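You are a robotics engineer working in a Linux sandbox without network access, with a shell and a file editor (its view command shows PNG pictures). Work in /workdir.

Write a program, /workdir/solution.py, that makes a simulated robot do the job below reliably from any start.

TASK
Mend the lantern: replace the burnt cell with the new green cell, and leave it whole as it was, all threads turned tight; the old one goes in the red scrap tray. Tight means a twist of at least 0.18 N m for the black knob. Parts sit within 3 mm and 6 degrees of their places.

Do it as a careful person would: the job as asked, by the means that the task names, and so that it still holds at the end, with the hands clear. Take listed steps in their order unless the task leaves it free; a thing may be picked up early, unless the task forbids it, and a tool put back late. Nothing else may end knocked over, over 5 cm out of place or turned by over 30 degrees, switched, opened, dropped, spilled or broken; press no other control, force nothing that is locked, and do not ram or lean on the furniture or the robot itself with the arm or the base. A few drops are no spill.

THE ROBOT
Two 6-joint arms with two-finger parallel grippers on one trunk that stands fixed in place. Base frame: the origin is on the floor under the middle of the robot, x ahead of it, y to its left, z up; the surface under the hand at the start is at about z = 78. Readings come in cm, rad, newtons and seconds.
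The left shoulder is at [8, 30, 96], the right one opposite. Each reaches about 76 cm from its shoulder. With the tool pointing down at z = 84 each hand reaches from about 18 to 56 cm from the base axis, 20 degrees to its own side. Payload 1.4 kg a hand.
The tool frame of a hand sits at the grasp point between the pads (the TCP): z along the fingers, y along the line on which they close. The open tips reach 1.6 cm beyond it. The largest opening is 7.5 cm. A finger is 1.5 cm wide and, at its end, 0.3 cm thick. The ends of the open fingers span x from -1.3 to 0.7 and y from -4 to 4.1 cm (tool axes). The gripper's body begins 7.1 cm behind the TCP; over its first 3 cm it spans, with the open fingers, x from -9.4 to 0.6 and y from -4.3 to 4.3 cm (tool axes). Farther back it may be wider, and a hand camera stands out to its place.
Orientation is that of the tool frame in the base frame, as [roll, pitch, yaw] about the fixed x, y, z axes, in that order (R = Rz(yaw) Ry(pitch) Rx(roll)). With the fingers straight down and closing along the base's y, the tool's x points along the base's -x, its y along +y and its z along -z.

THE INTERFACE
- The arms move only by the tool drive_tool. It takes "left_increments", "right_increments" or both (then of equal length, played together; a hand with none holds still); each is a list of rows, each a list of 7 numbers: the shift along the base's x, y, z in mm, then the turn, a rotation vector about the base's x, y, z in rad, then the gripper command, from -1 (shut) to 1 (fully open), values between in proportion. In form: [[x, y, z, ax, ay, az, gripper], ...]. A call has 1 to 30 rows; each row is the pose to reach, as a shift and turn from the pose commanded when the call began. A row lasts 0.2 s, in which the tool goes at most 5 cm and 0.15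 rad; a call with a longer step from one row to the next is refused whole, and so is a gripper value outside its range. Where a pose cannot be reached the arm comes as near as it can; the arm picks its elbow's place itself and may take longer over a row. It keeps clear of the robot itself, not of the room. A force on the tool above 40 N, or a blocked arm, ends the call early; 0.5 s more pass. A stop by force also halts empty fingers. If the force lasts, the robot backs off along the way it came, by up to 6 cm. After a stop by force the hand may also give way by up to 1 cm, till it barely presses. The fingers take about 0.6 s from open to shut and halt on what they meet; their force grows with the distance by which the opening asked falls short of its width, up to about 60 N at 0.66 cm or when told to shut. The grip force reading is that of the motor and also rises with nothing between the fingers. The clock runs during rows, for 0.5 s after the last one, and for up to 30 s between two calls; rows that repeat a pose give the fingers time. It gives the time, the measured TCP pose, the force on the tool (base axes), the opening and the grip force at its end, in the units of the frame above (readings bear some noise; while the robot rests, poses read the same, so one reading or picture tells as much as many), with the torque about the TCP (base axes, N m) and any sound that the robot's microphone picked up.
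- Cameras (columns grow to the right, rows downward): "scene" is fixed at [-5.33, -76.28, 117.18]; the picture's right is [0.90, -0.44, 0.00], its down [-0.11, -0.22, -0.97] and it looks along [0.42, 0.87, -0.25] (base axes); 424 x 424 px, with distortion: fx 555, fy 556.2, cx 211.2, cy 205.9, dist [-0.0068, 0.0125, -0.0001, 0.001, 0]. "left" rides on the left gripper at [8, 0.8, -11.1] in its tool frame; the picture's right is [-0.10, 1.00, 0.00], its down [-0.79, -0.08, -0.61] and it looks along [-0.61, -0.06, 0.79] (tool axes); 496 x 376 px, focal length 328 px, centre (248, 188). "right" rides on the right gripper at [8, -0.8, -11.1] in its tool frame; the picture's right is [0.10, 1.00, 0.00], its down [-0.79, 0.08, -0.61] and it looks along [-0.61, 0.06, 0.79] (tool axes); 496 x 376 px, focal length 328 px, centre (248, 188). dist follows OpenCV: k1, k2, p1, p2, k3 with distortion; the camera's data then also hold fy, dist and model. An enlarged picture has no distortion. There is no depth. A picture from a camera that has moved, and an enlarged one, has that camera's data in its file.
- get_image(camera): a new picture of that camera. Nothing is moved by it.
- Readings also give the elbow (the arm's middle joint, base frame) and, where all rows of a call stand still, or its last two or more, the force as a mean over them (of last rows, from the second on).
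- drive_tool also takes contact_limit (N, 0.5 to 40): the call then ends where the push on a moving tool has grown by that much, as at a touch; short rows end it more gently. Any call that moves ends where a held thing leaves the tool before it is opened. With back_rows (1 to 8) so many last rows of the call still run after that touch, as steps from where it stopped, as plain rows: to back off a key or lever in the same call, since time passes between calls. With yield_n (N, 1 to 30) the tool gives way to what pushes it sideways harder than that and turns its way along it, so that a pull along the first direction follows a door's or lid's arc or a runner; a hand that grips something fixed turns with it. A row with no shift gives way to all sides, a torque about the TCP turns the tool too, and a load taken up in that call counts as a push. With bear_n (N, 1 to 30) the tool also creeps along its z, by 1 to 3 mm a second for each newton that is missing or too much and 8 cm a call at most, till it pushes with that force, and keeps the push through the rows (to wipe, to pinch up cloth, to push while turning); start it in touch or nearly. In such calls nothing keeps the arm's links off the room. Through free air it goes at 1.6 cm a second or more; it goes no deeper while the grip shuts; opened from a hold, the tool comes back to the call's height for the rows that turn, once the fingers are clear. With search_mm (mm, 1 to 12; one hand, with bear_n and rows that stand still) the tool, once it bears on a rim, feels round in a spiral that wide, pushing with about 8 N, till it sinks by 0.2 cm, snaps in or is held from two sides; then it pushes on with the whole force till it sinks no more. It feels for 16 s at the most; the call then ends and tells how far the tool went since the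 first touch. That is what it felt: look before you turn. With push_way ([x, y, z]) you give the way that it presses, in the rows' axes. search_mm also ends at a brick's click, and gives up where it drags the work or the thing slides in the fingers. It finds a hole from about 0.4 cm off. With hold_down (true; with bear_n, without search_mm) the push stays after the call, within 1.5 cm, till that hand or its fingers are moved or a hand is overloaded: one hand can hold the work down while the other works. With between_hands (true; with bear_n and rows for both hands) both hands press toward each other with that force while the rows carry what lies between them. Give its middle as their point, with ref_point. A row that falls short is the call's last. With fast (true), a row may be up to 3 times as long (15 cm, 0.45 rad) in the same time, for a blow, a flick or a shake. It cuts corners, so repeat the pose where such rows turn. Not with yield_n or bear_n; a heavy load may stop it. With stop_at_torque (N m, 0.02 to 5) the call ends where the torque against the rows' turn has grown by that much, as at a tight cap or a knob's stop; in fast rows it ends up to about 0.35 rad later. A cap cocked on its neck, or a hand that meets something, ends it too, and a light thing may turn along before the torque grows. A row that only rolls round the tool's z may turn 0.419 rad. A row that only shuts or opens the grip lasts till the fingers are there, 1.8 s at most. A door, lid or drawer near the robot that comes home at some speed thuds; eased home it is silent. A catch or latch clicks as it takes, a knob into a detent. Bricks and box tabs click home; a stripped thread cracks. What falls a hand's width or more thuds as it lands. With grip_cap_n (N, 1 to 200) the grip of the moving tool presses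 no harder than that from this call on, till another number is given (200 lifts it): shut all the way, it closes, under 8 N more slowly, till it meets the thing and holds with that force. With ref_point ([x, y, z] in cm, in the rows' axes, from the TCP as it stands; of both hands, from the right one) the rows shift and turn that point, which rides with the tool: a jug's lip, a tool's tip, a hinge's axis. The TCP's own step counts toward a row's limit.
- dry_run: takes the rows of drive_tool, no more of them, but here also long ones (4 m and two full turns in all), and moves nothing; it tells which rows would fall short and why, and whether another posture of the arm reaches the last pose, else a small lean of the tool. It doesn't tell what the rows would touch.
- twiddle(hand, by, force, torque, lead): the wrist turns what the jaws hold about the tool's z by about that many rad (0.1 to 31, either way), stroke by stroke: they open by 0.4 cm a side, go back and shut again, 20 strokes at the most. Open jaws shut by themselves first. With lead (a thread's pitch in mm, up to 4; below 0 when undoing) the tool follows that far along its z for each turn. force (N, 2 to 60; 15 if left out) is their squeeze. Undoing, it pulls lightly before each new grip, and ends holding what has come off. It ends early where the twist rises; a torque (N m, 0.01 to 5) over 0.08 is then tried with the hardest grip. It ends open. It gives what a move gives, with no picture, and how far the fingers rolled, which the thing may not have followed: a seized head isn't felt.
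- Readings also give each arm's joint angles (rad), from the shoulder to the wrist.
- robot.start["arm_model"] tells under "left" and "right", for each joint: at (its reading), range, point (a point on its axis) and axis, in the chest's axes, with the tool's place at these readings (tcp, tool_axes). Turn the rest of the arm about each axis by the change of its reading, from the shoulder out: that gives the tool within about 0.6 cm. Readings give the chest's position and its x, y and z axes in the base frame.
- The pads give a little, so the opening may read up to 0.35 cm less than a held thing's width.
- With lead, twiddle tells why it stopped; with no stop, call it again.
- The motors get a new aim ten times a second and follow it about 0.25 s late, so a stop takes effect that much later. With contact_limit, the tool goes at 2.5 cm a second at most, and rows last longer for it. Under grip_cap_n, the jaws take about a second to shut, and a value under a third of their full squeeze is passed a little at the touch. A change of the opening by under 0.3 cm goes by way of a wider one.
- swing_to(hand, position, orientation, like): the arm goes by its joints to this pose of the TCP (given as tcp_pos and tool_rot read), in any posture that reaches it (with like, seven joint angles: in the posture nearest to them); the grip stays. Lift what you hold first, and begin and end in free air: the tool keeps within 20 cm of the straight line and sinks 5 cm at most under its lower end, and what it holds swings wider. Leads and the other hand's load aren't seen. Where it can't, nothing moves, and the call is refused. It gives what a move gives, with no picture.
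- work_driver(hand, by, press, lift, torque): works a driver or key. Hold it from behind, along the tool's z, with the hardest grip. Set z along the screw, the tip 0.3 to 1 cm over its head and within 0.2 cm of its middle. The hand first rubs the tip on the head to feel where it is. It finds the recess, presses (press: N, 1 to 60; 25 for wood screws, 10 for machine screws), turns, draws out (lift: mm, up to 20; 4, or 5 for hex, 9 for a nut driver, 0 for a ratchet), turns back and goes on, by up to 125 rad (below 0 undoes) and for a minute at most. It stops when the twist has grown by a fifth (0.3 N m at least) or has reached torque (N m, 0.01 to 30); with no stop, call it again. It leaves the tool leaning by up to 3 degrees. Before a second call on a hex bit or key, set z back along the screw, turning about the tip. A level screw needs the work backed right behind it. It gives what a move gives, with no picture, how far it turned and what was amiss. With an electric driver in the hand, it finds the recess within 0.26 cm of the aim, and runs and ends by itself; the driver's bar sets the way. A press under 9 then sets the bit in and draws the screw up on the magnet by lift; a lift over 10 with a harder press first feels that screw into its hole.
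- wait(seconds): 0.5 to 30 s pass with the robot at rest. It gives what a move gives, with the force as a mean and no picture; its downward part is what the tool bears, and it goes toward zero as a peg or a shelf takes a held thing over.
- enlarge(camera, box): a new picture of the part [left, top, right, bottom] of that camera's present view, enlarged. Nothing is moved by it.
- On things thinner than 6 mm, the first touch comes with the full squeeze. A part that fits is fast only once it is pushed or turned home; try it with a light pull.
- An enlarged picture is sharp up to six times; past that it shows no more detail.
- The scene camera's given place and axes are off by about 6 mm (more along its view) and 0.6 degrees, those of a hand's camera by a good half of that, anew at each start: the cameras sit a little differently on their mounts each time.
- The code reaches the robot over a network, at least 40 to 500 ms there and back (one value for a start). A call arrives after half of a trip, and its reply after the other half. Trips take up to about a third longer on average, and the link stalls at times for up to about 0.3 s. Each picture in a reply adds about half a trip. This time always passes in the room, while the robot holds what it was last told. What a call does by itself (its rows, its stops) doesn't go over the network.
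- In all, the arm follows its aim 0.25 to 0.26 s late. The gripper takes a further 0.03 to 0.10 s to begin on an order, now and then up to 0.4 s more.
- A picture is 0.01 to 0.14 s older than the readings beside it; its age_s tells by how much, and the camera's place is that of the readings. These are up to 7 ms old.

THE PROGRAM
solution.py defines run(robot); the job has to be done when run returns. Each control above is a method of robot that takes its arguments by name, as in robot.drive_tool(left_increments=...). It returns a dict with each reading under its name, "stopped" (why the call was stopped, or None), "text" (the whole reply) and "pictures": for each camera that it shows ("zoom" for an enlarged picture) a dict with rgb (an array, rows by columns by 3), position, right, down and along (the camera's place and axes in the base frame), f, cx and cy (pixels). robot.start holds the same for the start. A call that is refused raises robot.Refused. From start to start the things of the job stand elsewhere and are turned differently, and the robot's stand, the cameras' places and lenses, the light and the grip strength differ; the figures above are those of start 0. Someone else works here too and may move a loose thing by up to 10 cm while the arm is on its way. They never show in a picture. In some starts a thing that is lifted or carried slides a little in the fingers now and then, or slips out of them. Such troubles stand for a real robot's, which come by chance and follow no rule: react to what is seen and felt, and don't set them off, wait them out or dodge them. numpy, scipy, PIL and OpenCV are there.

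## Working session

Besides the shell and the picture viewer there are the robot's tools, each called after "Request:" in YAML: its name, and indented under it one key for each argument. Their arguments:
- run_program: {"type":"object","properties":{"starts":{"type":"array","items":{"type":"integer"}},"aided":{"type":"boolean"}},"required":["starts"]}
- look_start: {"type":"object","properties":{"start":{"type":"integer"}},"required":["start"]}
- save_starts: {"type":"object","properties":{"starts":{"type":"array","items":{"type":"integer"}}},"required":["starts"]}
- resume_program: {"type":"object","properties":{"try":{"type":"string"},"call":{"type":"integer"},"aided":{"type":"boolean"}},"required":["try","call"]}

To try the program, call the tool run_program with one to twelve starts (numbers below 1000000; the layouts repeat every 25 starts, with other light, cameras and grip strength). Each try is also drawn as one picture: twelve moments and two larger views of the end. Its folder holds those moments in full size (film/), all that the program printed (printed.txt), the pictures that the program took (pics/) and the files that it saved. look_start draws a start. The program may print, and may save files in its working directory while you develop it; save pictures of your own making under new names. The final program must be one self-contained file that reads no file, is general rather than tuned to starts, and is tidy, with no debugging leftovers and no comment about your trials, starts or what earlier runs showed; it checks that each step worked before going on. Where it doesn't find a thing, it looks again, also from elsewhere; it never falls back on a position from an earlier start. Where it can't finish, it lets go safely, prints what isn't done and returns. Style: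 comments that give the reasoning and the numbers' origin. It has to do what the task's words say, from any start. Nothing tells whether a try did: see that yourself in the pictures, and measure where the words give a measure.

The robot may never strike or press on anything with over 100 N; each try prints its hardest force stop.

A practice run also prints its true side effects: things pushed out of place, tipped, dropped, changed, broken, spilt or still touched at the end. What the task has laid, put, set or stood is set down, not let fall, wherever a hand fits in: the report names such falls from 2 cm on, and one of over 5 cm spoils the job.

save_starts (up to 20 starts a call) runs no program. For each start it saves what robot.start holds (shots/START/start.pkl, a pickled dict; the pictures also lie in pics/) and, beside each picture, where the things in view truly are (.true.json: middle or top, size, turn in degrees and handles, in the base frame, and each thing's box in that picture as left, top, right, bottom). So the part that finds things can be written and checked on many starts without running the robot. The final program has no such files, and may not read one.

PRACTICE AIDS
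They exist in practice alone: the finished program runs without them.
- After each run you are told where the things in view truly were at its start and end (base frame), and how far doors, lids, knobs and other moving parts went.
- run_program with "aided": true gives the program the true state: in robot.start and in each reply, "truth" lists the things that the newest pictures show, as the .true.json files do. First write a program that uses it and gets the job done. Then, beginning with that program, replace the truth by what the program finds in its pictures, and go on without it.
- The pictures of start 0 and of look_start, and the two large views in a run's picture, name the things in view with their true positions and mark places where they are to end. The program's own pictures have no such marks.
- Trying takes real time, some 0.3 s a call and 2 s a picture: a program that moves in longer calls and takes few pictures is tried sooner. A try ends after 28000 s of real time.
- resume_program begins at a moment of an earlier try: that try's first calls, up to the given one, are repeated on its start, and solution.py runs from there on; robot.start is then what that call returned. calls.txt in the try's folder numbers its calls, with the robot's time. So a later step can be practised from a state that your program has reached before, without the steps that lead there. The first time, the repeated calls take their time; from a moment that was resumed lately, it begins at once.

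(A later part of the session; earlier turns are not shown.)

```bash
cd /workdir; ls; wc -l src/*.py; cat src/geo.py src/vision.py
```

```text
all010.pkl
all010b.pkl
an1.py
an2.py
build.py
cv.sh
d1.py
d2.py
d3.py
d4.py
d5.py
d6.py
d7.py
ed.py
kin.py
m.png
m0.png
m1.png
m2.png
mock.py
mont.py
nv.sh
ov.sh
pics
runs
scr.py
shots
showfit.py
sim2.py
slips.py
sn.sh
solution.py
src
src_016
src_old
st.sh
start0
t1.py
t10.py
t11.py
t12.py
t13.py
t14.py
t15.py
t16.py
t17.py
t18.py
t19.py
t2.py
t3.py
t4.py
t5.py
t6.py
t7.py
t8.py
t9.py
tab.py
util.py
   302 src/arm.py
    36 src/arm0.py
    91 src/arm1.py
    89 src/dev.py
    19 src/devlog.py
   107 src/ex1.py
    17 src/ex2.py
    10 src/ex3.py
   103 src/geo.py
   974 src/job.py
    24 src/parts.py
   117 src/vis0.py
   261 src/vision.py
  2150 total
from collections import namedtuple
from itertools import product

import cv2
import numpy as np
from scipy.spatial.transform import Rotation

UP = np.array([0.0, 0.0, 1.0])
DEG = np.pi / 180


def unit(v):
    return v / np.linalg.norm(v)


def rot(v):
    """Rotation matrix of a rotation vector."""
    return cv2.Rodrigues(np.array(v, float))[0]


def rotvec(R):
    return Rotation.from_matrix(R).as_rotvec()


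def turn(degrees):
    """Rotation about the vertical, anticlockwise from above."""
    return rot(UP * np.radians(degrees))


def swing(a, b):
    """Rotation vector of the shortest turn from direction a to direction b."""
    c = np.cross(a, b)
    s = np.linalg.norm(c)
    return c * (np.arctan2(s, a @ b) / s) if s > 1e-9 else np.zeros(3)


def angle(a, b):
    return np.degrees(np.linalg.norm(swing(unit(a), unit(b))))


def wrap(degrees):
    return (degrees + 180.0) % 360.0 - 180.0


def heading(v):
    return np.degrees(np.arctan2(v[1], v[0]))


def at(xy, z):
    return np.array([xy[0], xy[1], z], float)


def across(axis):
    """Two unit vectors square to an axis."""
    e = unit(np.cross(axis, [0.0, 1.0, 0.0] if abs(axis[1]) < 0.9 else [1.0, 0.0, 0.0]))
    return e, np.cross(axis, e)


class Pose:
    """A rigid placement: x -> R x + p."""

    def __init__(self, p=(0, 0, 0), R=np.eye(3)):
        self.p, self.R = np.array(p, float), np.array(R, float)

    def __call__(self, x):
        return np.asarray(x, float) @ self.R.T + self.p

    def __matmul__(self, other):
        return Pose(self(other.p), self.R @ other.R)

    def inv(self):
        return Pose(-self.R.T @ self.p, self.R.T)

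    @property
    def axis(self):
        return self.R[:, 2]

    @property
    def yaw(self):
        return heading(self.R[:, 0])

    def shifted(self, d):
        return Pose(self.p + d, self.R)

    def raised(self, h):
        """Slid along its own axis."""
        return self.shifted(self.axis * h)

    def turned(self, R, about):
        return Pose(about + R @ (self.p - about), R @ self.R)

    def toward(self, other, share):
        return Pose(self.p + (other.p - self.p) * share,
                    rot(rotvec(other.R @ self.R.T) * share) @ self.R)


def line(poses, step):
    """Poses along the straight lines between these, at most so many cm and 0.11 rad apart."""
    rows = []
    for a, b in zip(poses, poses[1:]):
        n = int(max(np.linalg.norm(b.p - a.p) / step, np.linalg.norm(rotvec(b.R @ a.R.T)) / 0.11)) + 1
        rows += [a.toward(b, (k + 1) / n) for k in range(n)]
    return rows
from geo import *

# ------------------------------------------------------------------------------------------------
# Seeing. Everything that is handled is round, so it is modelled as a stack of cones, and its pose
# is found by laying the stack's outline on the edges in a picture.
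# ------------------------------------------------------------------------------------------------

# look: what tells its edge from the surroundings ("green", "dark", "any" contrast, or None for
# none); shaded: its edges also show against its own colour; bore: radius of an opening at its top.
Cone = namedtuple("Cone", "z0 z1 r0 r1 look shaded bore", defaults=(False, 0.0))
NEAR = 4  # px; so near to where an edge belongs, any contrast is taken for it


def lifted(cones, h):
    return [c._replace(z0=c.z0 + h, z1=c.z1 + h) for c in cones]


def looking(cones, look):
    return [c._replace(look=look) for c in cones]


class Thing:
    def __init__(self, name, cones, pose=None):
        self.name, self.cones, self.pose = name, cones, pose

    def placed(self, pose):
        return Thing(self.name, self.cones, pose)

    def swollen(self, by):
        return Thing(self.name, [Cone(c.z0 - by, c.z1 + by, c.r0 + by, c.r1 + by, c.look) for c in self.cones], self.pose)

    @property
    def height(self):
        return max(c.z1 for c in self.cones)

    @property
    def radius(self):
        return max(max(c.r0, c.r1) for c in self.cones)

    def distance(self, points):
        """How far points are from it, with each cone taken for a cylinder."""
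        x = self.pose.inv()(points)
        out, z = np.hypot(x[:, 0], x[:, 1]), x[:, 2]
        return np.min([np.hypot(np.maximum(out - max(c.r0, c.r1), 0), z - z.clip(c.z0, c.z1)) for c in self.cones], 0)

    def hides(self, eye, points, look=None):
        """Which lines of sight pass through it (through its cones of one look, if that is given)."""
        inverse = self.pose.inv()
        o = inverse(eye)
        d = inverse(points) - o
        dz = np.where(np.abs(d[:, 2]) < 1e-6, 1e-6, d[:, 2])
        hidden = np.zeros(len(points), bool)
        for c in self.cones:
            if look and c.look != look:
                continue
            t0, t1 = (c.z0 - o[2]) / dz, (c.z1 - o[2]) / dz
            near, far = np.maximum(np.minimum(t0, t1), 0), np.minimum(np.maximum(t0, t1), 1)
            # A t^2 + 2 B t + C is negative where the line is inside the cone.
            taper = (c.r1 - c.r0) / (c.z1 - c.z0)
            r, dr = c.r0 + taper * (o[2] - c.z0), taper * d[:, 2]
            A, B, C = (d[:, :2] ** 2).sum(1) - dr ** 2, d[:, :2] @ o[:2] - r * dr, o[:2] @ o[:2] - r ** 2
            deepest = np.clip(-B / np.where(np.abs(A) < 1e-9, 1e-9, A), near, np.maximum(near, far))
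            inside = np.min([A * t * t + 2 * B * t + C for t in (near, far, deepest)], 0) < 0
            hidden |= (near < far) & inside & (np.hypot(*(o[:2] + t1[:, None] * d[:, :2]).T) >= c.bore)
        return hidden

    def outline(self, eye, others=(), shading=False, step=0.2):
        """Points of its outline as seen from the eye, their outward normals, and their looks."""
        o = self.pose.inv()(eye)
        rows, owners = [], []
        for c in self.cones:
            if c.look is None:
                continue
            for r, z in ((c.r0, c.z0), (c.r1, c.z1)):
                a = np.linspace(0, 2 * np.pi, max(16, int(2 * np.pi * r / step)), endpoint=False)
                out = np.c_[np.cos(a), np.sin(a), 0 * a]
                rows.append(np.c_[out * r + UP * z, np.cross(UP, out), out])
            grazing = (c.r0 + (c.r1 - c.r0) * (o[2] - c.z0) / (c.z1 - c.z0)) / np.hypot(*o[:2])
            n = int((c.z1 - c.z0) / step)
            for side in (-1, 1) if abs(grazing) < 1 and n else ():
                a = np.arctan2(o[1], o[0]) + side * np.arccos(grazing)
                out = np.array([np.cos(a), np.sin(a), 0])
                low, high = out * c.r0 + UP * c.z0, out * c.r1 + UP * c.z1
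                line = low + np.outer((np.arange(n) + 0.5) / n, high - low)
                rows.append(np.c_[line, np.tile(np.r_[unit(high - low), out], (n, 1))])
            owners += [c] * (sum(map(len, rows)) - len(owners))
        rows, looks = np.vstack(rows), np.array([c.look for c in owners])
        points, along, out = self.pose(rows[:, :3]), rows[:, 3:6] @ self.pose.R.T, rows[:, 6:] @ self.pose.R.T
        normals = np.cross(points - eye, along)
        normals *= (np.sign((normals * out).sum(1) + 1e-12) / np.linalg.norm(normals, axis=1))[:, None]
        # An edge shows if nothing stands before it; before its own colour it shows by shading only.
        keep, inner = np.ones(len(points), bool), np.zeros(len(points), bool)
        behind = eye + 3 * (points + 0.1 * normals - eye)
        for thing in (self, *others):
            keep &= ~thing.hides(eye, points + 0.02 * normals)
            for look in set(looks):
                inner |= (looks == look) & thing.hides(eye, behind, look)
        keep &= ~inner | [shading and c.shaded for c in owners]
        return points[keep], normals[keep], np.where(inner, "shade", looks)[keep]


class View:
    """A picture with its camera; pose is where the camera is believed to be, read where it is told to be."""

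    def __init__(self, picture):
        u, _, v = np.linalg.svd(np.array([picture["right"], picture["down"], picture["along"]], float).T)
        self.pose = self.read = Pose(picture["position"], u @ v)
        self.f = np.array([picture["f"], picture.get("fy", picture["f"])], float)
        self.centre = np.array([picture["cx"], picture["cy"]]) - 0.5  # counted from a pixel's middle
        self.rgb = np.asarray(picture["rgb"], np.float32)
        self.h, self.w = self.rgb.shape[:2]
        if "dist" in picture:
            lens = np.vstack([np.c_[np.diag(self.f), self.centre], [0, 0, 1]])
            self.rgb = cv2.undistort(self.rgb, lens, np.array(picture["dist"], float))
        self.covered = np.zeros((self.h, self.w), np.uint8)  # by the gripper itself
        self.sharp = cv2.GaussianBlur(self.rgb, (0, 0), 0.5)
        # Ratios and logarithms, so that the light's strength drops out; the added constants keep
        # the grain of dark pixels down. A clear edge is a step of 0.2 to 0.5 in any of them.
        soft = cv2.GaussianBlur(self.rgb, (0, 0), 0.8)
        r, g, b = np.moveaxis(soft, 2, 0)
        light = soft.mean(2) + 15
        self.maps = {"green": (g - (r + b) / 2) / light, "red": (r - np.maximum(g, b) - np.abs(g - b)) / light,
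                     "dark": -0.45 * np.log(soft.max(2) + 12), "any": 0.3 * np.log(soft + 12)}

    def project(self, points, pose=None):
        pose = pose or self.pose
        x = (np.asarray(points) - pose.p) @ pose.R
        return x[..., :2] / np.maximum(x[..., 2:], 1e-3) * self.f + self.centre

    def ray(self, uv):
        return np.concatenate([(uv - self.centre) / self.f, np.ones(uv.shape[:-1] + (1,))], -1) @ self.pose.R.T

    def shows(self, uv):
        inside = ((uv > 3) & (uv < [self.w - 4, self.h - 4])).all(-1)
        u, v = np.moveaxis(np.where(inside[..., None], uv, 0).round().astype(int), -1, 0)
        return inside & (self.covered[v, u] == 0)

    def sample(self, image, uv):
        uv = np.clip(uv, -1, 1e4).astype(np.float32)
        return cv2.remap(image, uv[..., 0], uv[..., 1], cv2.INTER_LINEAR, borderMode=cv2.BORDER_REPLICATE)

    def value(self, look, points):
        """How much the picture has that look where these points show."""
        return self.sample(self.maps[look], self.project(points)[None])[0]

    def step(self, look, inner, outer):
        """How much more the picture has that look at the inner than at the outer pixels."""
        image = self.maps["any" if look == "shade" else look]
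        change = self.sample(image, inner) - self.sample(image, outer)
        return np.linalg.norm(change, axis=2) if image.ndim == 3 else change

    def edges(self, uv, normals, looks, reach):
        """Along each normal, how far off (px) the nearest clear edge of that look lies, and its strength."""
        shifts = np.arange(-reach - 1, reach + 1.01, 0.5)
        offsets, strength = np.zeros(len(uv)), np.zeros(len(uv))
        for look in set(looks):
            mine = looks == look
            n = normals[mine, None]
            lines = [uv[mine, None] + shifts[:, None] * n + aside * n[..., ::-1] * [1, -1] for aside in (-1.5, 0, 1.5)]
            steps, plain = (np.mean([self.step(kind, line - n, line + n) for line in lines], 0) for kind in (look, "any"))
            if reach <= NEAR:
                steps = np.maximum(steps, plain / 2)
            best = np.argmax(np.minimum(steps, 0.25 + 0.2 * steps) * np.exp(-0.5 * (shifts / reach) ** 2), 1)
            # The maps aren't linear in the light and would shift the edge; the plain colours don't.
            slope = np.linalg.norm(sum(self.sample(self.sharp, line - n) - self.sample(self.sharp, line + n)
                                       for line in lines), axis=2)
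            peak = np.argmax(slope * (np.abs(shifts - shifts[best, None]) <= 1.5), 1).clip(1, len(shifts) - 2)
            rows = np.arange(len(peak))
            a, b, c = (slope[rows, peak + k] for k in (-1, 0, 1))
            offsets[mine] = shifts[peak] + 0.5 * np.clip((a - c) / np.minimum(2 * (a - 2 * b + c), -1e-6), -1, 1)
            strength[mine] = steps[rows, best]
        return offsets, strength

    def outline(self, thing, others, shading=False):
        """The part of a thing's outline that is in the picture."""
        points, normals, looks = thing.outline(self.pose.p, others, shading)
        shown = self.shows(self.project(points))
        return points[shown], normals[shown], looks[shown]

    def match(self, points, normals, looks, margin):
        """Scores, from 0 to 1, of many outlines (rows): the contrast between just inside and just outside."""
        inner, outer = (self.project(points + side * margin * normals) for side in (-1, 1))
        seen = self.shows(inner) & self.shows(outer)
        total = sum((np.clip(self.step(look, inner[:, looks == look], outer[:, looks == look]) / 0.2, 0, 1)
                     * seen[:, looks == look]).sum(1) for look in set(looks))
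        return total / np.maximum(seen.sum(1), 0.7 * len(looks) + 1)

    def fit(self, thing, others, spread, aside=None):
        """The thing's pose in this picture, and the share of its outline that is then found on edges.

        spread: how far off the pose it has may be: ahead, aside and up (cm), in pitch and roll (degrees).
        """
        up = thing.pose.axis
        ahead = unit(np.cross(self.pose.R[:, 0] if aside is None else aside, up))
        axes, spread = np.array([ahead, np.cross(up, ahead), up]), np.array(spread) * [1, 1, 1, DEG, DEG]
        points, normals, looks = self.outline(thing, others)
        if len(points) < 12:
            return thing.pose, 0.0
        # Things nearby offer wrong edges, so the fit starts from the pose it has and from the best
        # few of a grid of shifts, and the best ending is kept.
        margin = max(0.1, spread[:3].max() / 4)
        grid = np.array(list(product(*(np.arange(-n, n + 1) * margin for n in (2 * spread[:3] / margin).astype(int)))))
        some = slice(None, None, len(points) // 100 + 1)
        score = self.match(points[some] + (grid @ axes)[:, None], normals[some], looks[some], margin)
        score *= np.exp(-0.03 * ((grid / spread[:3]) ** 2).sum(1))
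        starts = [np.zeros(3)] + [shift for shift in peaks(grid, score, 2.5 * margin, 2) if shift.any()]
        reach = 1.5 * margin * self.f[0] / np.linalg.norm(points.mean(0) - self.pose.p)
        return max((self.refine(thing, others, axes, spread, shift, reach) for shift in starts), key=lambda r: r[0])[1:]

    def refine(self, thing, others, axes, spread, shift, first_reach):
        middle = UP * (thing.height + min(c.z0 for c in thing.cones)) / 2
        pose, tilts = thing.pose.shifted(shift @ axes), axes[[1, 0]]
        for reach in np.r_[np.geomspace(np.clip(first_reach, 5, 14), 3, 4), 2.5, 2.5]:
            points, normals, looks = self.outline(thing.placed(pose), others, reach <= NEAR)
            if np.sum(looks != "shade") < 12:
                return -np.inf, thing.pose, 0.0
            uv = self.project(points)
            ways = (normals @ self.pose.R)[:, :2]
            flat = np.linalg.norm(ways, axis=1)
            offsets, strength = self.edges(uv, ways / flat[:, None], looks, reach)
            pixels_per_cm = self.f[0] / ((points - self.pose.p) @ self.pose.axis) / flat
            J = np.c_[normals @ axes.T, np.cross(points - pose(middle), normals) @ tilts.T] * pixels_per_cm[:, None]
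            gone = np.r_[axes @ (pose(middle) - thing.pose(middle)), tilts @ swing(thing.pose.axis, pose.axis)]
            change = robust(J, offsets, strength, spread, gone, reach)
            pose = pose.turned(rot(change[3:] @ tilts), pose(middle)).shifted(change[:3] @ axes)
        miss, found = np.abs(offsets - J @ change), strength > 0.07
        merit = np.mean(found * np.exp(-0.5 * miss ** 2)) - 0.005 * np.sum(((gone + change) / spread) ** 2)
        return merit, pose, np.mean((found & (miss < 1.3))[looks != "shade"])

    def search(self, thing, feet, margin):
        """The few of many places on one level where the thing, standing upright, suits the picture best."""
        eye = self.pose.p
        feet = feet[self.shows(self.project(feet + UP * thing.height / 2))]
        if not len(feet):
            return []
        # One outline serves for all places, once it is turned to face the camera.
        away = feet[:, :2] - eye[:2]
        distance = np.linalg.norm(away, axis=1)
        points, normals, looks = thing.placed(Pose()).outline(
            np.array([-np.median(distance), 0, eye[2] - feet[0, 2]]), step=thing.radius / 4)
        ahead = np.c_[away / distance[:, None], np.zeros(len(feet))]
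        axes = np.stack([ahead, np.cross(UP, ahead), np.tile(UP, (len(feet), 1))], 1)
        return peaks(feet, self.match(feet[:, None] + points @ axes, normals @ axes, looks, margin), 2 * thing.radius, 4, 0.45)


def peaks(places, score, apart, count, least=0.0):
    found = []
    while len(found) < count and score.max() > least:
        found.append(places[np.argmax(score)])
        score = score * (np.linalg.norm(places - found[-1], axis=1) > apart)
    return found


def robust(J, offsets, strength, spread, gone, reach):
    """Least squares for edge offsets (px), with faint and stray edges weighted down."""
    change, prior = np.zeros(J.shape[1]), np.diag(spread ** -2.0)
    for scale in (reach, reach / 2, max(0.6, reach / 4), max(0.5, reach / 5)):
        # Neighbouring edge points err together, so each counts as if it were 2 px off.
        weight = np.clip((strength - 0.03) / 0.08, 0, 1) / (1 + ((offsets - J @ change) / scale) ** 2) ** 2 / 4
        change = np.linalg.solve(J.T @ (J * weight[:, None]) + prior, J.T @ (weight * offsets) - prior @ gone)
    return change
```

```bash
cd /workdir; cat src/parts.py src/arm.py
```

```text
from vision import *

# ------------------------------------------------------------------------------------------------
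# The parts, in cm from each one's own foot. These are the lantern's measures, taken from close-up
# pictures; a rounded edge is drawn a little short, as it shows.
# ------------------------------------------------------------------------------------------------

BOARD_Z = 78.8  # top of the rework board
BODY = [Cone(0, 0.3, 3.6, 3.6, "green"), Cone(0.3, 0.6, 3.6, 2.99, "green"), Cone(0.6, 4.68, 2.99, 2.99, "green", True),
        Cone(4.68, 5.0, 2.7, 2.62, "green", bore=2.5)]
ROD = [Cone(5.0, 13.7, 0.3, 0.3, "any"), Cone(13.7, 14.68, 0.275, 0.275, "any"), Cone(14.68, 14.8, 0.275, 0.19, "any")]
TOWER = [Cone(0.03, 2.78, 2.99, 2.99, "green", True), Cone(2.78, 7.0, 2.7, 2.7, None)]  # with the clear globe on it
HAT = [Cone(0, 0.3, 2.4, 2.4, None), Cone(0.3, 0.5, 3.5, 3.5, "green"), Cone(0.5, 1.15, 3.5, 1.2, "green"),
       Cone(1.15, 2.23, 1.2, 1.2, "green", True)]
KNOB = [Cone(0, 1.42, 1.39, 1.39, "dark", True), Cone(1.42, 1.6, 1.39, 0.5, "dark")]
# A cell's can, the silver band and the rim above it, and the ring and button of its terminal.
GREEN_CELL = [Cone(z0, z1, r, r, "green", True) for z0, z1, r in
              ((0.03, 5.63, 0.92), (5.63, 6.25, 0.92), (6.25, 6.37, 0.9), (6.37, 6.38, 0.58), (6.38, 6.48, 0.37))]
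ANY_CELL = [Cone(0.03, 6.37, 0.92, 0.92, "any")]
ROD_TOP = 14.8
WELL = np.array([1.45, 0, 0.45])  # a cell's foot in the lantern; the other well lies opposite
BUTTON = np.array([3.05, 0, 2.95])  # middle of the black button on the body's side
TRAY_FLOOR, TRAY_RIM = 0.4, 3.5  # above the board
PITCH, THREAD = 0.1, 6 * 360  # of the knob's thread (cm), and its length (degrees)
from parts import *

# ------------------------------------------------------------------------------------------------
# The arm. Its readings come from the motors and put the tool some degrees off, so the true pose is
# reckoned from the joints and from a set of errors that is learnt by looking at the lantern.
# Its joints stick, so each is aimed past its goal by as much as it has been found to trail.
# ------------------------------------------------------------------------------------------------

REAL_JOINTS = [0, 1, 3, 4, 5, 6]  # the third of the seven that are listed never moves
# The errors: joint offsets (rad); flex of the big and the wrist joints (rad per N m); height (cm)
# and tilt of the stand; the camera's mount (cm, rad); and, learnt with them, the lantern's x and y.
OFFSET, FLEX, STAND, MOUNT, SPOT = slice(0, 6), slice(6, 8), slice(8, 11), slice(11, 17), slice(17, 19)
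# Means and spreads as measured on this type of arm. The first joint's offset only turns the whole
# scene, so it is held at nothing.
ERROR_MEAN = np.r_[np.zeros(6), 0.05 * DEG, 1.4 * DEG, 0.5, 0.3 * DEG, 1.2 * DEG, np.zeros(8)]
ERROR_SPREAD = np.r_[np.array([0.01, 1.5, 1.5, 5, 3, 4, 0.1, 0.6]) * DEG,
                     1.5, DEG, DEG, 0.25, 0.25, 0.35, [0.4 * DEG] * 3, 50, 50]
PLAY = np.array([0.22, 0.05, 0.05, 0.1, 0.12, 0.12]) * DEG  # half the backlash, measured by reversing
STIFFNESS = np.array([80, 80, 80, 10, 10, 10.0])  # N m per rad by which a motor is short of its aim
FRICTION = np.array([8, 18, 18, 14, 14, 14]) * 1e-3  # rad by which a moving motor trails its aim
# Corners of a finger's outline as the camera sees it (tool axes, y from the pad), and the lowest
# corner of the fingertips when the tool leans back.
FINGER = np.array([[0.3, 1.1, -1.8], [0.63, 0.18, 1.6], [0.38, 0, 1.6], [-0.82, -0.02, 1.38], [-3.7, 0.08, -2.2]])
TIP = np.array([0.5, 0, 1.6])
# Balls (x, y, z, radius) that fill the gripper's body, its camera and the wrist, and one finger.
HAND_BALLS = np.array([(x, y, -9.6, 3) for x in (-2, -6.6) for y in (-3.5, 0, 3.5)]
                      + [(8.6, 0.8, -12, 3), (3.5, 0, -12, 2.5), (-4.4, 0, -13, 4), (-6, 0, -17, 5), (-4.4, 0, -24, 5)])
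FINGER_BALLS = np.array([(-0.2, 0.3, 1, 0.7), (-1, 0.7, -1, 1.3), (-1.8, 1.2, -3.5, 2), (-3, 1.5, -6, 2.5)])


class Trouble(Exception):
    """A step didn't go as planned."""


class Chain:
    """The kinematics of an arm, as its motors know them."""

    def __init__(self, model, chest):
        self.zero, self.range = (np.array(model[k])[REAL_JOINTS] for k in ("at", "range"))
        self.points = chest(np.array(model["point"])[REAL_JOINTS])
        self.axes = np.array([unit(chest.R @ a) for a in np.array(model["axis"])[REAL_JOINTS]])
        u, _, v = np.linalg.svd(np.array(model["tool_axes"]).T)
        self.tool = chest @ Pose(model["tcp"], u @ v)

    def forward(self, q):
        """Tool pose, Jacobian, and a point on each joint's axis."""
        R, t, points, axes = np.eye(3), np.zeros(3), np.zeros((6, 3)), np.zeros((6, 3))
        for j in range(6):
            points[j], axes[j] = R @ self.points[j] + t, R @ self.axes[j]
            R = R @ rot(self.axes[j] * (q[j] - self.zero[j]))
            t = points[j] - R @ self.points[j]
        tool = Pose(t, R) @ self.tool
        return tool, np.vstack([np.cross(axes, tool.p - points).T, axes.T]), points

    def inverse(self, goal, q):
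        """Joint angles near q for a pose, and by how much (about cm) they miss it."""
        weight = np.array([1, 1, 1, 20, 20, 20.0])
        for _ in range(30):
            tool, J, _ = self.forward(q)
            miss = np.r_[goal.p - tool.p, rotvec(goal.R @ tool.R.T)] * weight
            if np.linalg.norm(miss) < 1e-3:
                break
            J = J * weight[:, None]
            step = np.linalg.solve(J.T @ J + 0.05 * np.eye(6), J.T @ miss)
            q = np.clip(q + step * min(1, 0.4 / np.abs(step).max()), *self.range.T)
        return q, np.linalg.norm(miss)

    def loads(self, q, press):
        """Joint torques (N m) from the links' weight, and those it takes to press down with the tool."""
        tool, J, p = self.forward(q)
        centres = np.array([p[0], (p[1] + p[2]) / 2, (p[2] + p[3]) / 2, (p[3] + p[4]) / 2, p[5], tool([-3.5, 0, -9])])
        kg = np.array([0, 1.4, 1.0, 0.45, 0.4, 0.6])  # estimates; the learnt flex makes up for their scale
        moments = np.array([kg[j:] @ (centres[j:] - p[j]) for j in range(6)]) / 100
        return (np.cross(moments, -9.81 * UP) * J[3:].T).sum(1), -J[2] * press / 100


class Hand:
    def __init__(self, robot, side, start):
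        self.robot, self.side = robot, side
        self.chain = Chain(start["arm_model"][side], Pose(start["chest position"], np.array(start["chest axes"]).T))
        self.shoulder = self.chain.points[0]
        self.q = self.posture = np.array(start[side + "_joint angles"])[REAL_JOINTS]
        self.errors, self.cov = ERROR_MEAN.copy(), np.diag(ERROR_SPREAD ** 2)
        self.drag = np.array([-FRICTION, FRICTION])  # when moving down and up
        self.slack, self.press, self.jaws, self.astray = np.zeros(6), 0.0, 1.0, False
        self.take(start)
        self.command = self.read
        self.wide = View(start["pictures"][side])
        self.bracket = self.read.inv() @ self.wide.read

    def take(self, reply):
        side = self.side
        self.reply, self.gap, self.twist = reply, reply[side + "_finger_gap"], reply[side + "_ft_torque"][2]
        self.read = Pose(reply[side + "_tcp_pos"], Rotation.from_euler("xyz", reply[side + "_tool_rot"]).as_matrix())
        # The joints are worked out from the read pose, so that a command made from them has no bias.
        q = self.chain.inverse(self.read, np.array(reply[side + "_joint angles"])[REAL_JOINTS])[0]
        self.slack = np.clip(self.slack + self.q - q, -PLAY, PLAY)
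        self.q = q

    # Where the tool truly is

    def stand(self, errors):
        dz, *tilt = errors[STAND]
        return Pose(UP * dz).turned(rot([*tilt, 0]), self.shoulder + UP * dz)

    def bend(self, q, press, errors):
        weight, pressing = self.chain.loads(q, press)
        return errors[OFFSET] + np.repeat(errors[FLEX], 3) * (weight - pressing)

    def tool(self, errors=None):
        errors = self.errors if errors is None else errors
        return self.stand(errors) @ self.chain.forward(self.q + self.slack + self.bend(self.q, self.press, errors))[0]

    def motors(self, goal, q, press=0.0):
        """Motor angles for a true pose, and how far (rad) they keep from the limits; below 0 it's out of reach."""
        for _ in range(2):
            bend = self.bend(q, press, self.errors)
            links, miss = self.chain.inverse(self.stand(self.errors).inv() @ goal, q + bend)
            q = links - bend
        # The wrist's pitch is kept from its last 8 degrees, where the gripper nears the forearm.
        low, high = self.chain.range.T
        return q, np.min([q - low, high - [0, 0, 0, 0.14, 0, 0] - q]) - 10 * miss

    def reaches(self, *goals, spare=0.03):
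        return all(self.motors(goal, self.posture)[1] > spare for goal in goals)

    def balls(self, gap):
        fingers = FINGER_BALLS + [0, gap / 2, 0, 0]
        return np.vstack([HAND_BALLS, fingers, fingers * [1, -1, 1, 1]])

    def aimed(self, point, yaw, lean, what=TIP):
        """Tool pose that puts a point of the tool there; yaw counts from the way that leads from the shoulder."""
        R = turn(heading(point - self.shoulder) + yaw) @ rot([0, -lean * DEG, 0]) @ np.diag([-1.0, 1, -1])
        return Pose(point - R @ what, R)

    # Moving

    def send(self, commands, **options):
        """Plays motor-side poses as rows."""
        rows, last = [], self.command
        for goal in commands:
            steps = max(np.linalg.norm(goal.p - last.p) / 5, np.linalg.norm(rotvec(goal.R @ last.R.T)) / 0.15)
            n = int(steps / (2.9 if options.get("fast") else 0.97)) + 1
            rows += [last.toward(goal, (k + 1) / n) for k in range(n)]
            last = goal
        for first in range(0, len(rows), 30):
            part, origin = rows[first:first + 30], self.command
            increments = [[*map(float, (r.p - origin.p) * 10), *map(float, rotvec(r.R @ origin.R.T)), self.jaws]
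                          for r in part]
            self.take(self.robot.drive_tool(**{self.side + "_increments": increments}, **options))
            self.command = part[-1]
            if self.reply["stopped"]:
                self.command, self.astray = self.read, True
                raise Trouble(f"the arm was stopped: {self.reply['stopped']}")

    def follow(self, goals, press=0.0, rest=2, **options):
        """Takes the true tool through these poses, pressing down with so many N."""
        before = self.q
        q, way, commands = self.q + self.slack, np.zeros(6), []
        for goal in goals:
            wanted, spare = self.motors(goal, q, press)
            if spare < -3:
                raise Trouble(f"the {self.side} arm cannot reach {goal.p.round(1)}")
            # A joint is neither started nor reversed for less than the 1.5 mrad that a slip takes it;
            # one that is to stay is aimed at the middle of its dead band.
            moves = (np.abs(wanted - q) > 0.0015) | ((wanted - q) * way > 0)
            way, q = np.where(moves, np.sign(wanted - q), way), np.where(moves, wanted, q)
            aim = np.where(way == 0, before + self.drag.mean(0), q + way * PLAY + np.where(way > 0, *self.drag[::-1]))
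            commands.append(self.chain.forward(aim + self.chain.loads(q, press)[1] / STIFFNESS)[0])
        free, self.press = not (press or self.press), press
        self.send(commands + commands[-1:] * rest, **options)
        if free and not self.astray:
            for j in np.flatnonzero((self.q - before) * way > 0.003):
                k = int(way[j] > 0)
                self.drag[k, j] += 0.6 * np.clip(aim[j] - self.q[j] - self.drag[k, j], -0.006, 0.006)
            self.drag = np.clip(self.drag, [-1.7 * FRICTION, 0.3 * FRICTION], [-0.3 * FRICTION, 1.7 * FRICTION])

    def go(self, *goals, step=3.0, **options):
        """Straight from pose to pose, at so many cm a row, and slower at the end."""
        rows = line([self.tool(), *goals], step)
        if len(rows) > 2:
            rows[-1:] = [rows[-2].toward(rows[-1], share) for share in (0.6, 0.9, 1)]
        self.follow(rows, **options)

    def settle(self, goal, within=0.12, tries=2):
        """Goes to a pose, and again if stick and slip left the tool more than so many cm off."""
        for _ in range(tries):
            here = self.tool()
            if np.linalg.norm((here.p - goal.p) * [1, 1, 0.5]) < within and angle(here.axis, goal.axis) < 1:
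                break
            self.go(goal, step=1.5)

    def relax(self):
        """Stops pushing, and stays where it is."""
        self.press = 0.0
        self.send([self.chain.forward(self.q + self.drag.mean(0))[0]])

    def find_command(self):
        """A stop leaves the commanded pose unknown by the joints' dead band. To and fro in free air tells it."""
        misses = []
        for way, drag in zip((-1, 1), self.drag):
            aim = self.q + 0.04 * way + drag
            self.send([self.chain.forward(aim)[0]] * 4)
            misses.append(aim - drag - self.q)
        self.command, self.astray = self.chain.forward(aim - np.mean(misses, 0))[0], False

    def open(self, gap):
        self.jaws = float(np.clip(gap / 3.75 - 1, -1, 1))
        self.send([self.command])

    def shut(self, force):
        self.jaws = -1.0
        self.send([self.command], grip_cap_n=force)

    # Looking and learning

    @staticmethod
    def mounted(errors):
        return Pose(errors[MOUNT][:3], rot(errors[MOUNT][3:]))

    @property
    def eye(self):
        """The camera's pose in the tool's frame."""
        return self.bracket @ self.mounted(self.errors)

    def camera(self, view, errors):
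        # An enlarged picture has axes of its own, but the mount's error is the same.
        return self.tool(errors) @ self.bracket @ self.mounted(errors) @ (self.read @ self.bracket).inv() @ view.read

    def look(self, point=None, radius=None):
        """A picture, or an enlarged one of so many cm round a point."""
        tool, wide = self.tool(), self.wide
        if point is None:
            picture = self.robot.get_image(camera=self.side)["pictures"][self.side]
        else:
            camera, size = tool @ self.eye, np.array([wide.w, wide.h])
            box = size * np.clip(2 * radius * wide.f[0] / np.linalg.norm(point - camera.p) / wide.h, 1 / 6, 1)
            corner = np.clip(wide.project(point, camera) - box / 2, 0, size - box)
            box = np.r_[corner, corner + box].astype(int).tolist()
            picture = self.robot.enlarge(camera=self.side, box=box)["pictures"]["zoom"]
        view = View(picture)
        view.pose = self.camera(view, self.errors)
        # The fingers and the gripper's front, drawn 1.5 mm too large, are masked out.
        finger = np.array([(0.8, -0.15, 1.8), (-1, -0.15, 1.6), (0.8, 0.4, 1.8), (0.9, -0.2, -6), (0.9, 3.2, -6),
                           (-9, -0.2, -6)]) + [0, self.gap / 2, 0]
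        for shape in (finger, finger * [1, -1, 1], list(product((0.9, -9.4), (-7, 7), [-6]))):
            cv2.fillConvexPoly(view.covered, cv2.convexHull(view.project(tool(shape)).round().astype(np.int32)), 1)
        return view

    def learn(self, miss):
        """Iterated Kalman update; miss(errors) is a residual in units of its own spread."""
        x, prior = self.errors.copy(), self.errors
        for _ in range(2):
            r = miss(x)
            J = np.array([miss(x + e * 1e-4) - r for e in np.eye(len(x))]).T / 1e-4
            gain = self.cov @ J.T @ np.linalg.inv(J @ self.cov @ J.T + np.eye(len(r)))
            x = prior - gain @ (r + J @ (prior - x))
        self.errors, self.cov = x, self.cov - gain @ J @ self.cov

    def learn_mount(self, view):
        """Finds how the camera sits from where the open fingers show. Tells whether they were found."""
        points, ways = [], []
        for side in (-1, 1):
            corners = (FINGER + [0, self.gap / 2, 0]) * [1, side, 1]
            for a, b, n in zip(corners, corners[1:], (12, 3, 6, 12)):
                points.append(np.linspace(a, b, n + 2)[1:-1])
                ways.append(np.tile(unit(a - b) * side, (n, 1)))
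        points, ways = np.vstack(points), np.vstack(ways)

        def pixels(mount, shift=0.0):
            return view.project(points + shift, self.bracket @ Pose(mount[:3], rot(mount[3:])))

        mount = self.errors[MOUNT].copy()
        for reach in (16, 12, 8, 5, 3, 2):
            uv = pixels(mount)
            normals = (pixels(mount, ways * 0.01) - uv)[:, ::-1] * [1, -1]
            normals /= np.linalg.norm(normals, axis=1)[:, None]
            offsets, strength = view.edges(uv, normals, np.full(len(uv), "dark"), reach)
            J = np.array([((pixels(mount + e * 1e-4) - uv) * normals).sum(1) / 1e-4 for e in np.eye(6)]).T
            change = robust(J, offsets, strength, 2 * ERROR_SPREAD[MOUNT], mount, reach)
            mount += change
        good = (np.abs(offsets - J @ change) < 0.7) & (strength > 0.08)
        found = min(side.mean() for side in np.split(good, 2)) > 0.55
        if found:
            self.learn(lambda x: ((pixels(x[MOUNT]) - uv) * normals).sum(1)[good] - offsets[good])
        return found

    def learn_upright(self, view, pose, height):
        """Learns from the lantern, seen with this pose, which in truth stands upright on the board."""
        seen = view.pose.inv() @ pose

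        def miss(errors):  # a fit is good to 1 mm at the height where most is seen, and to 0.3 degrees
            found = self.camera(view, errors) @ seen
            return np.r_[(found(UP * height) - at(errors[SPOT], BOARD_Z + height)) / 0.1, found.axis[:2] / (0.3 * DEG)]

        self.learn(miss)
        view.pose = self.camera(view, self.errors)
        return view.pose @ seen

    def doubt_spot(self, spread):
        """The lantern may have moved by so many cm."""
        self.cov[SPOT, SPOT] += np.eye(2) * spread ** 2
```

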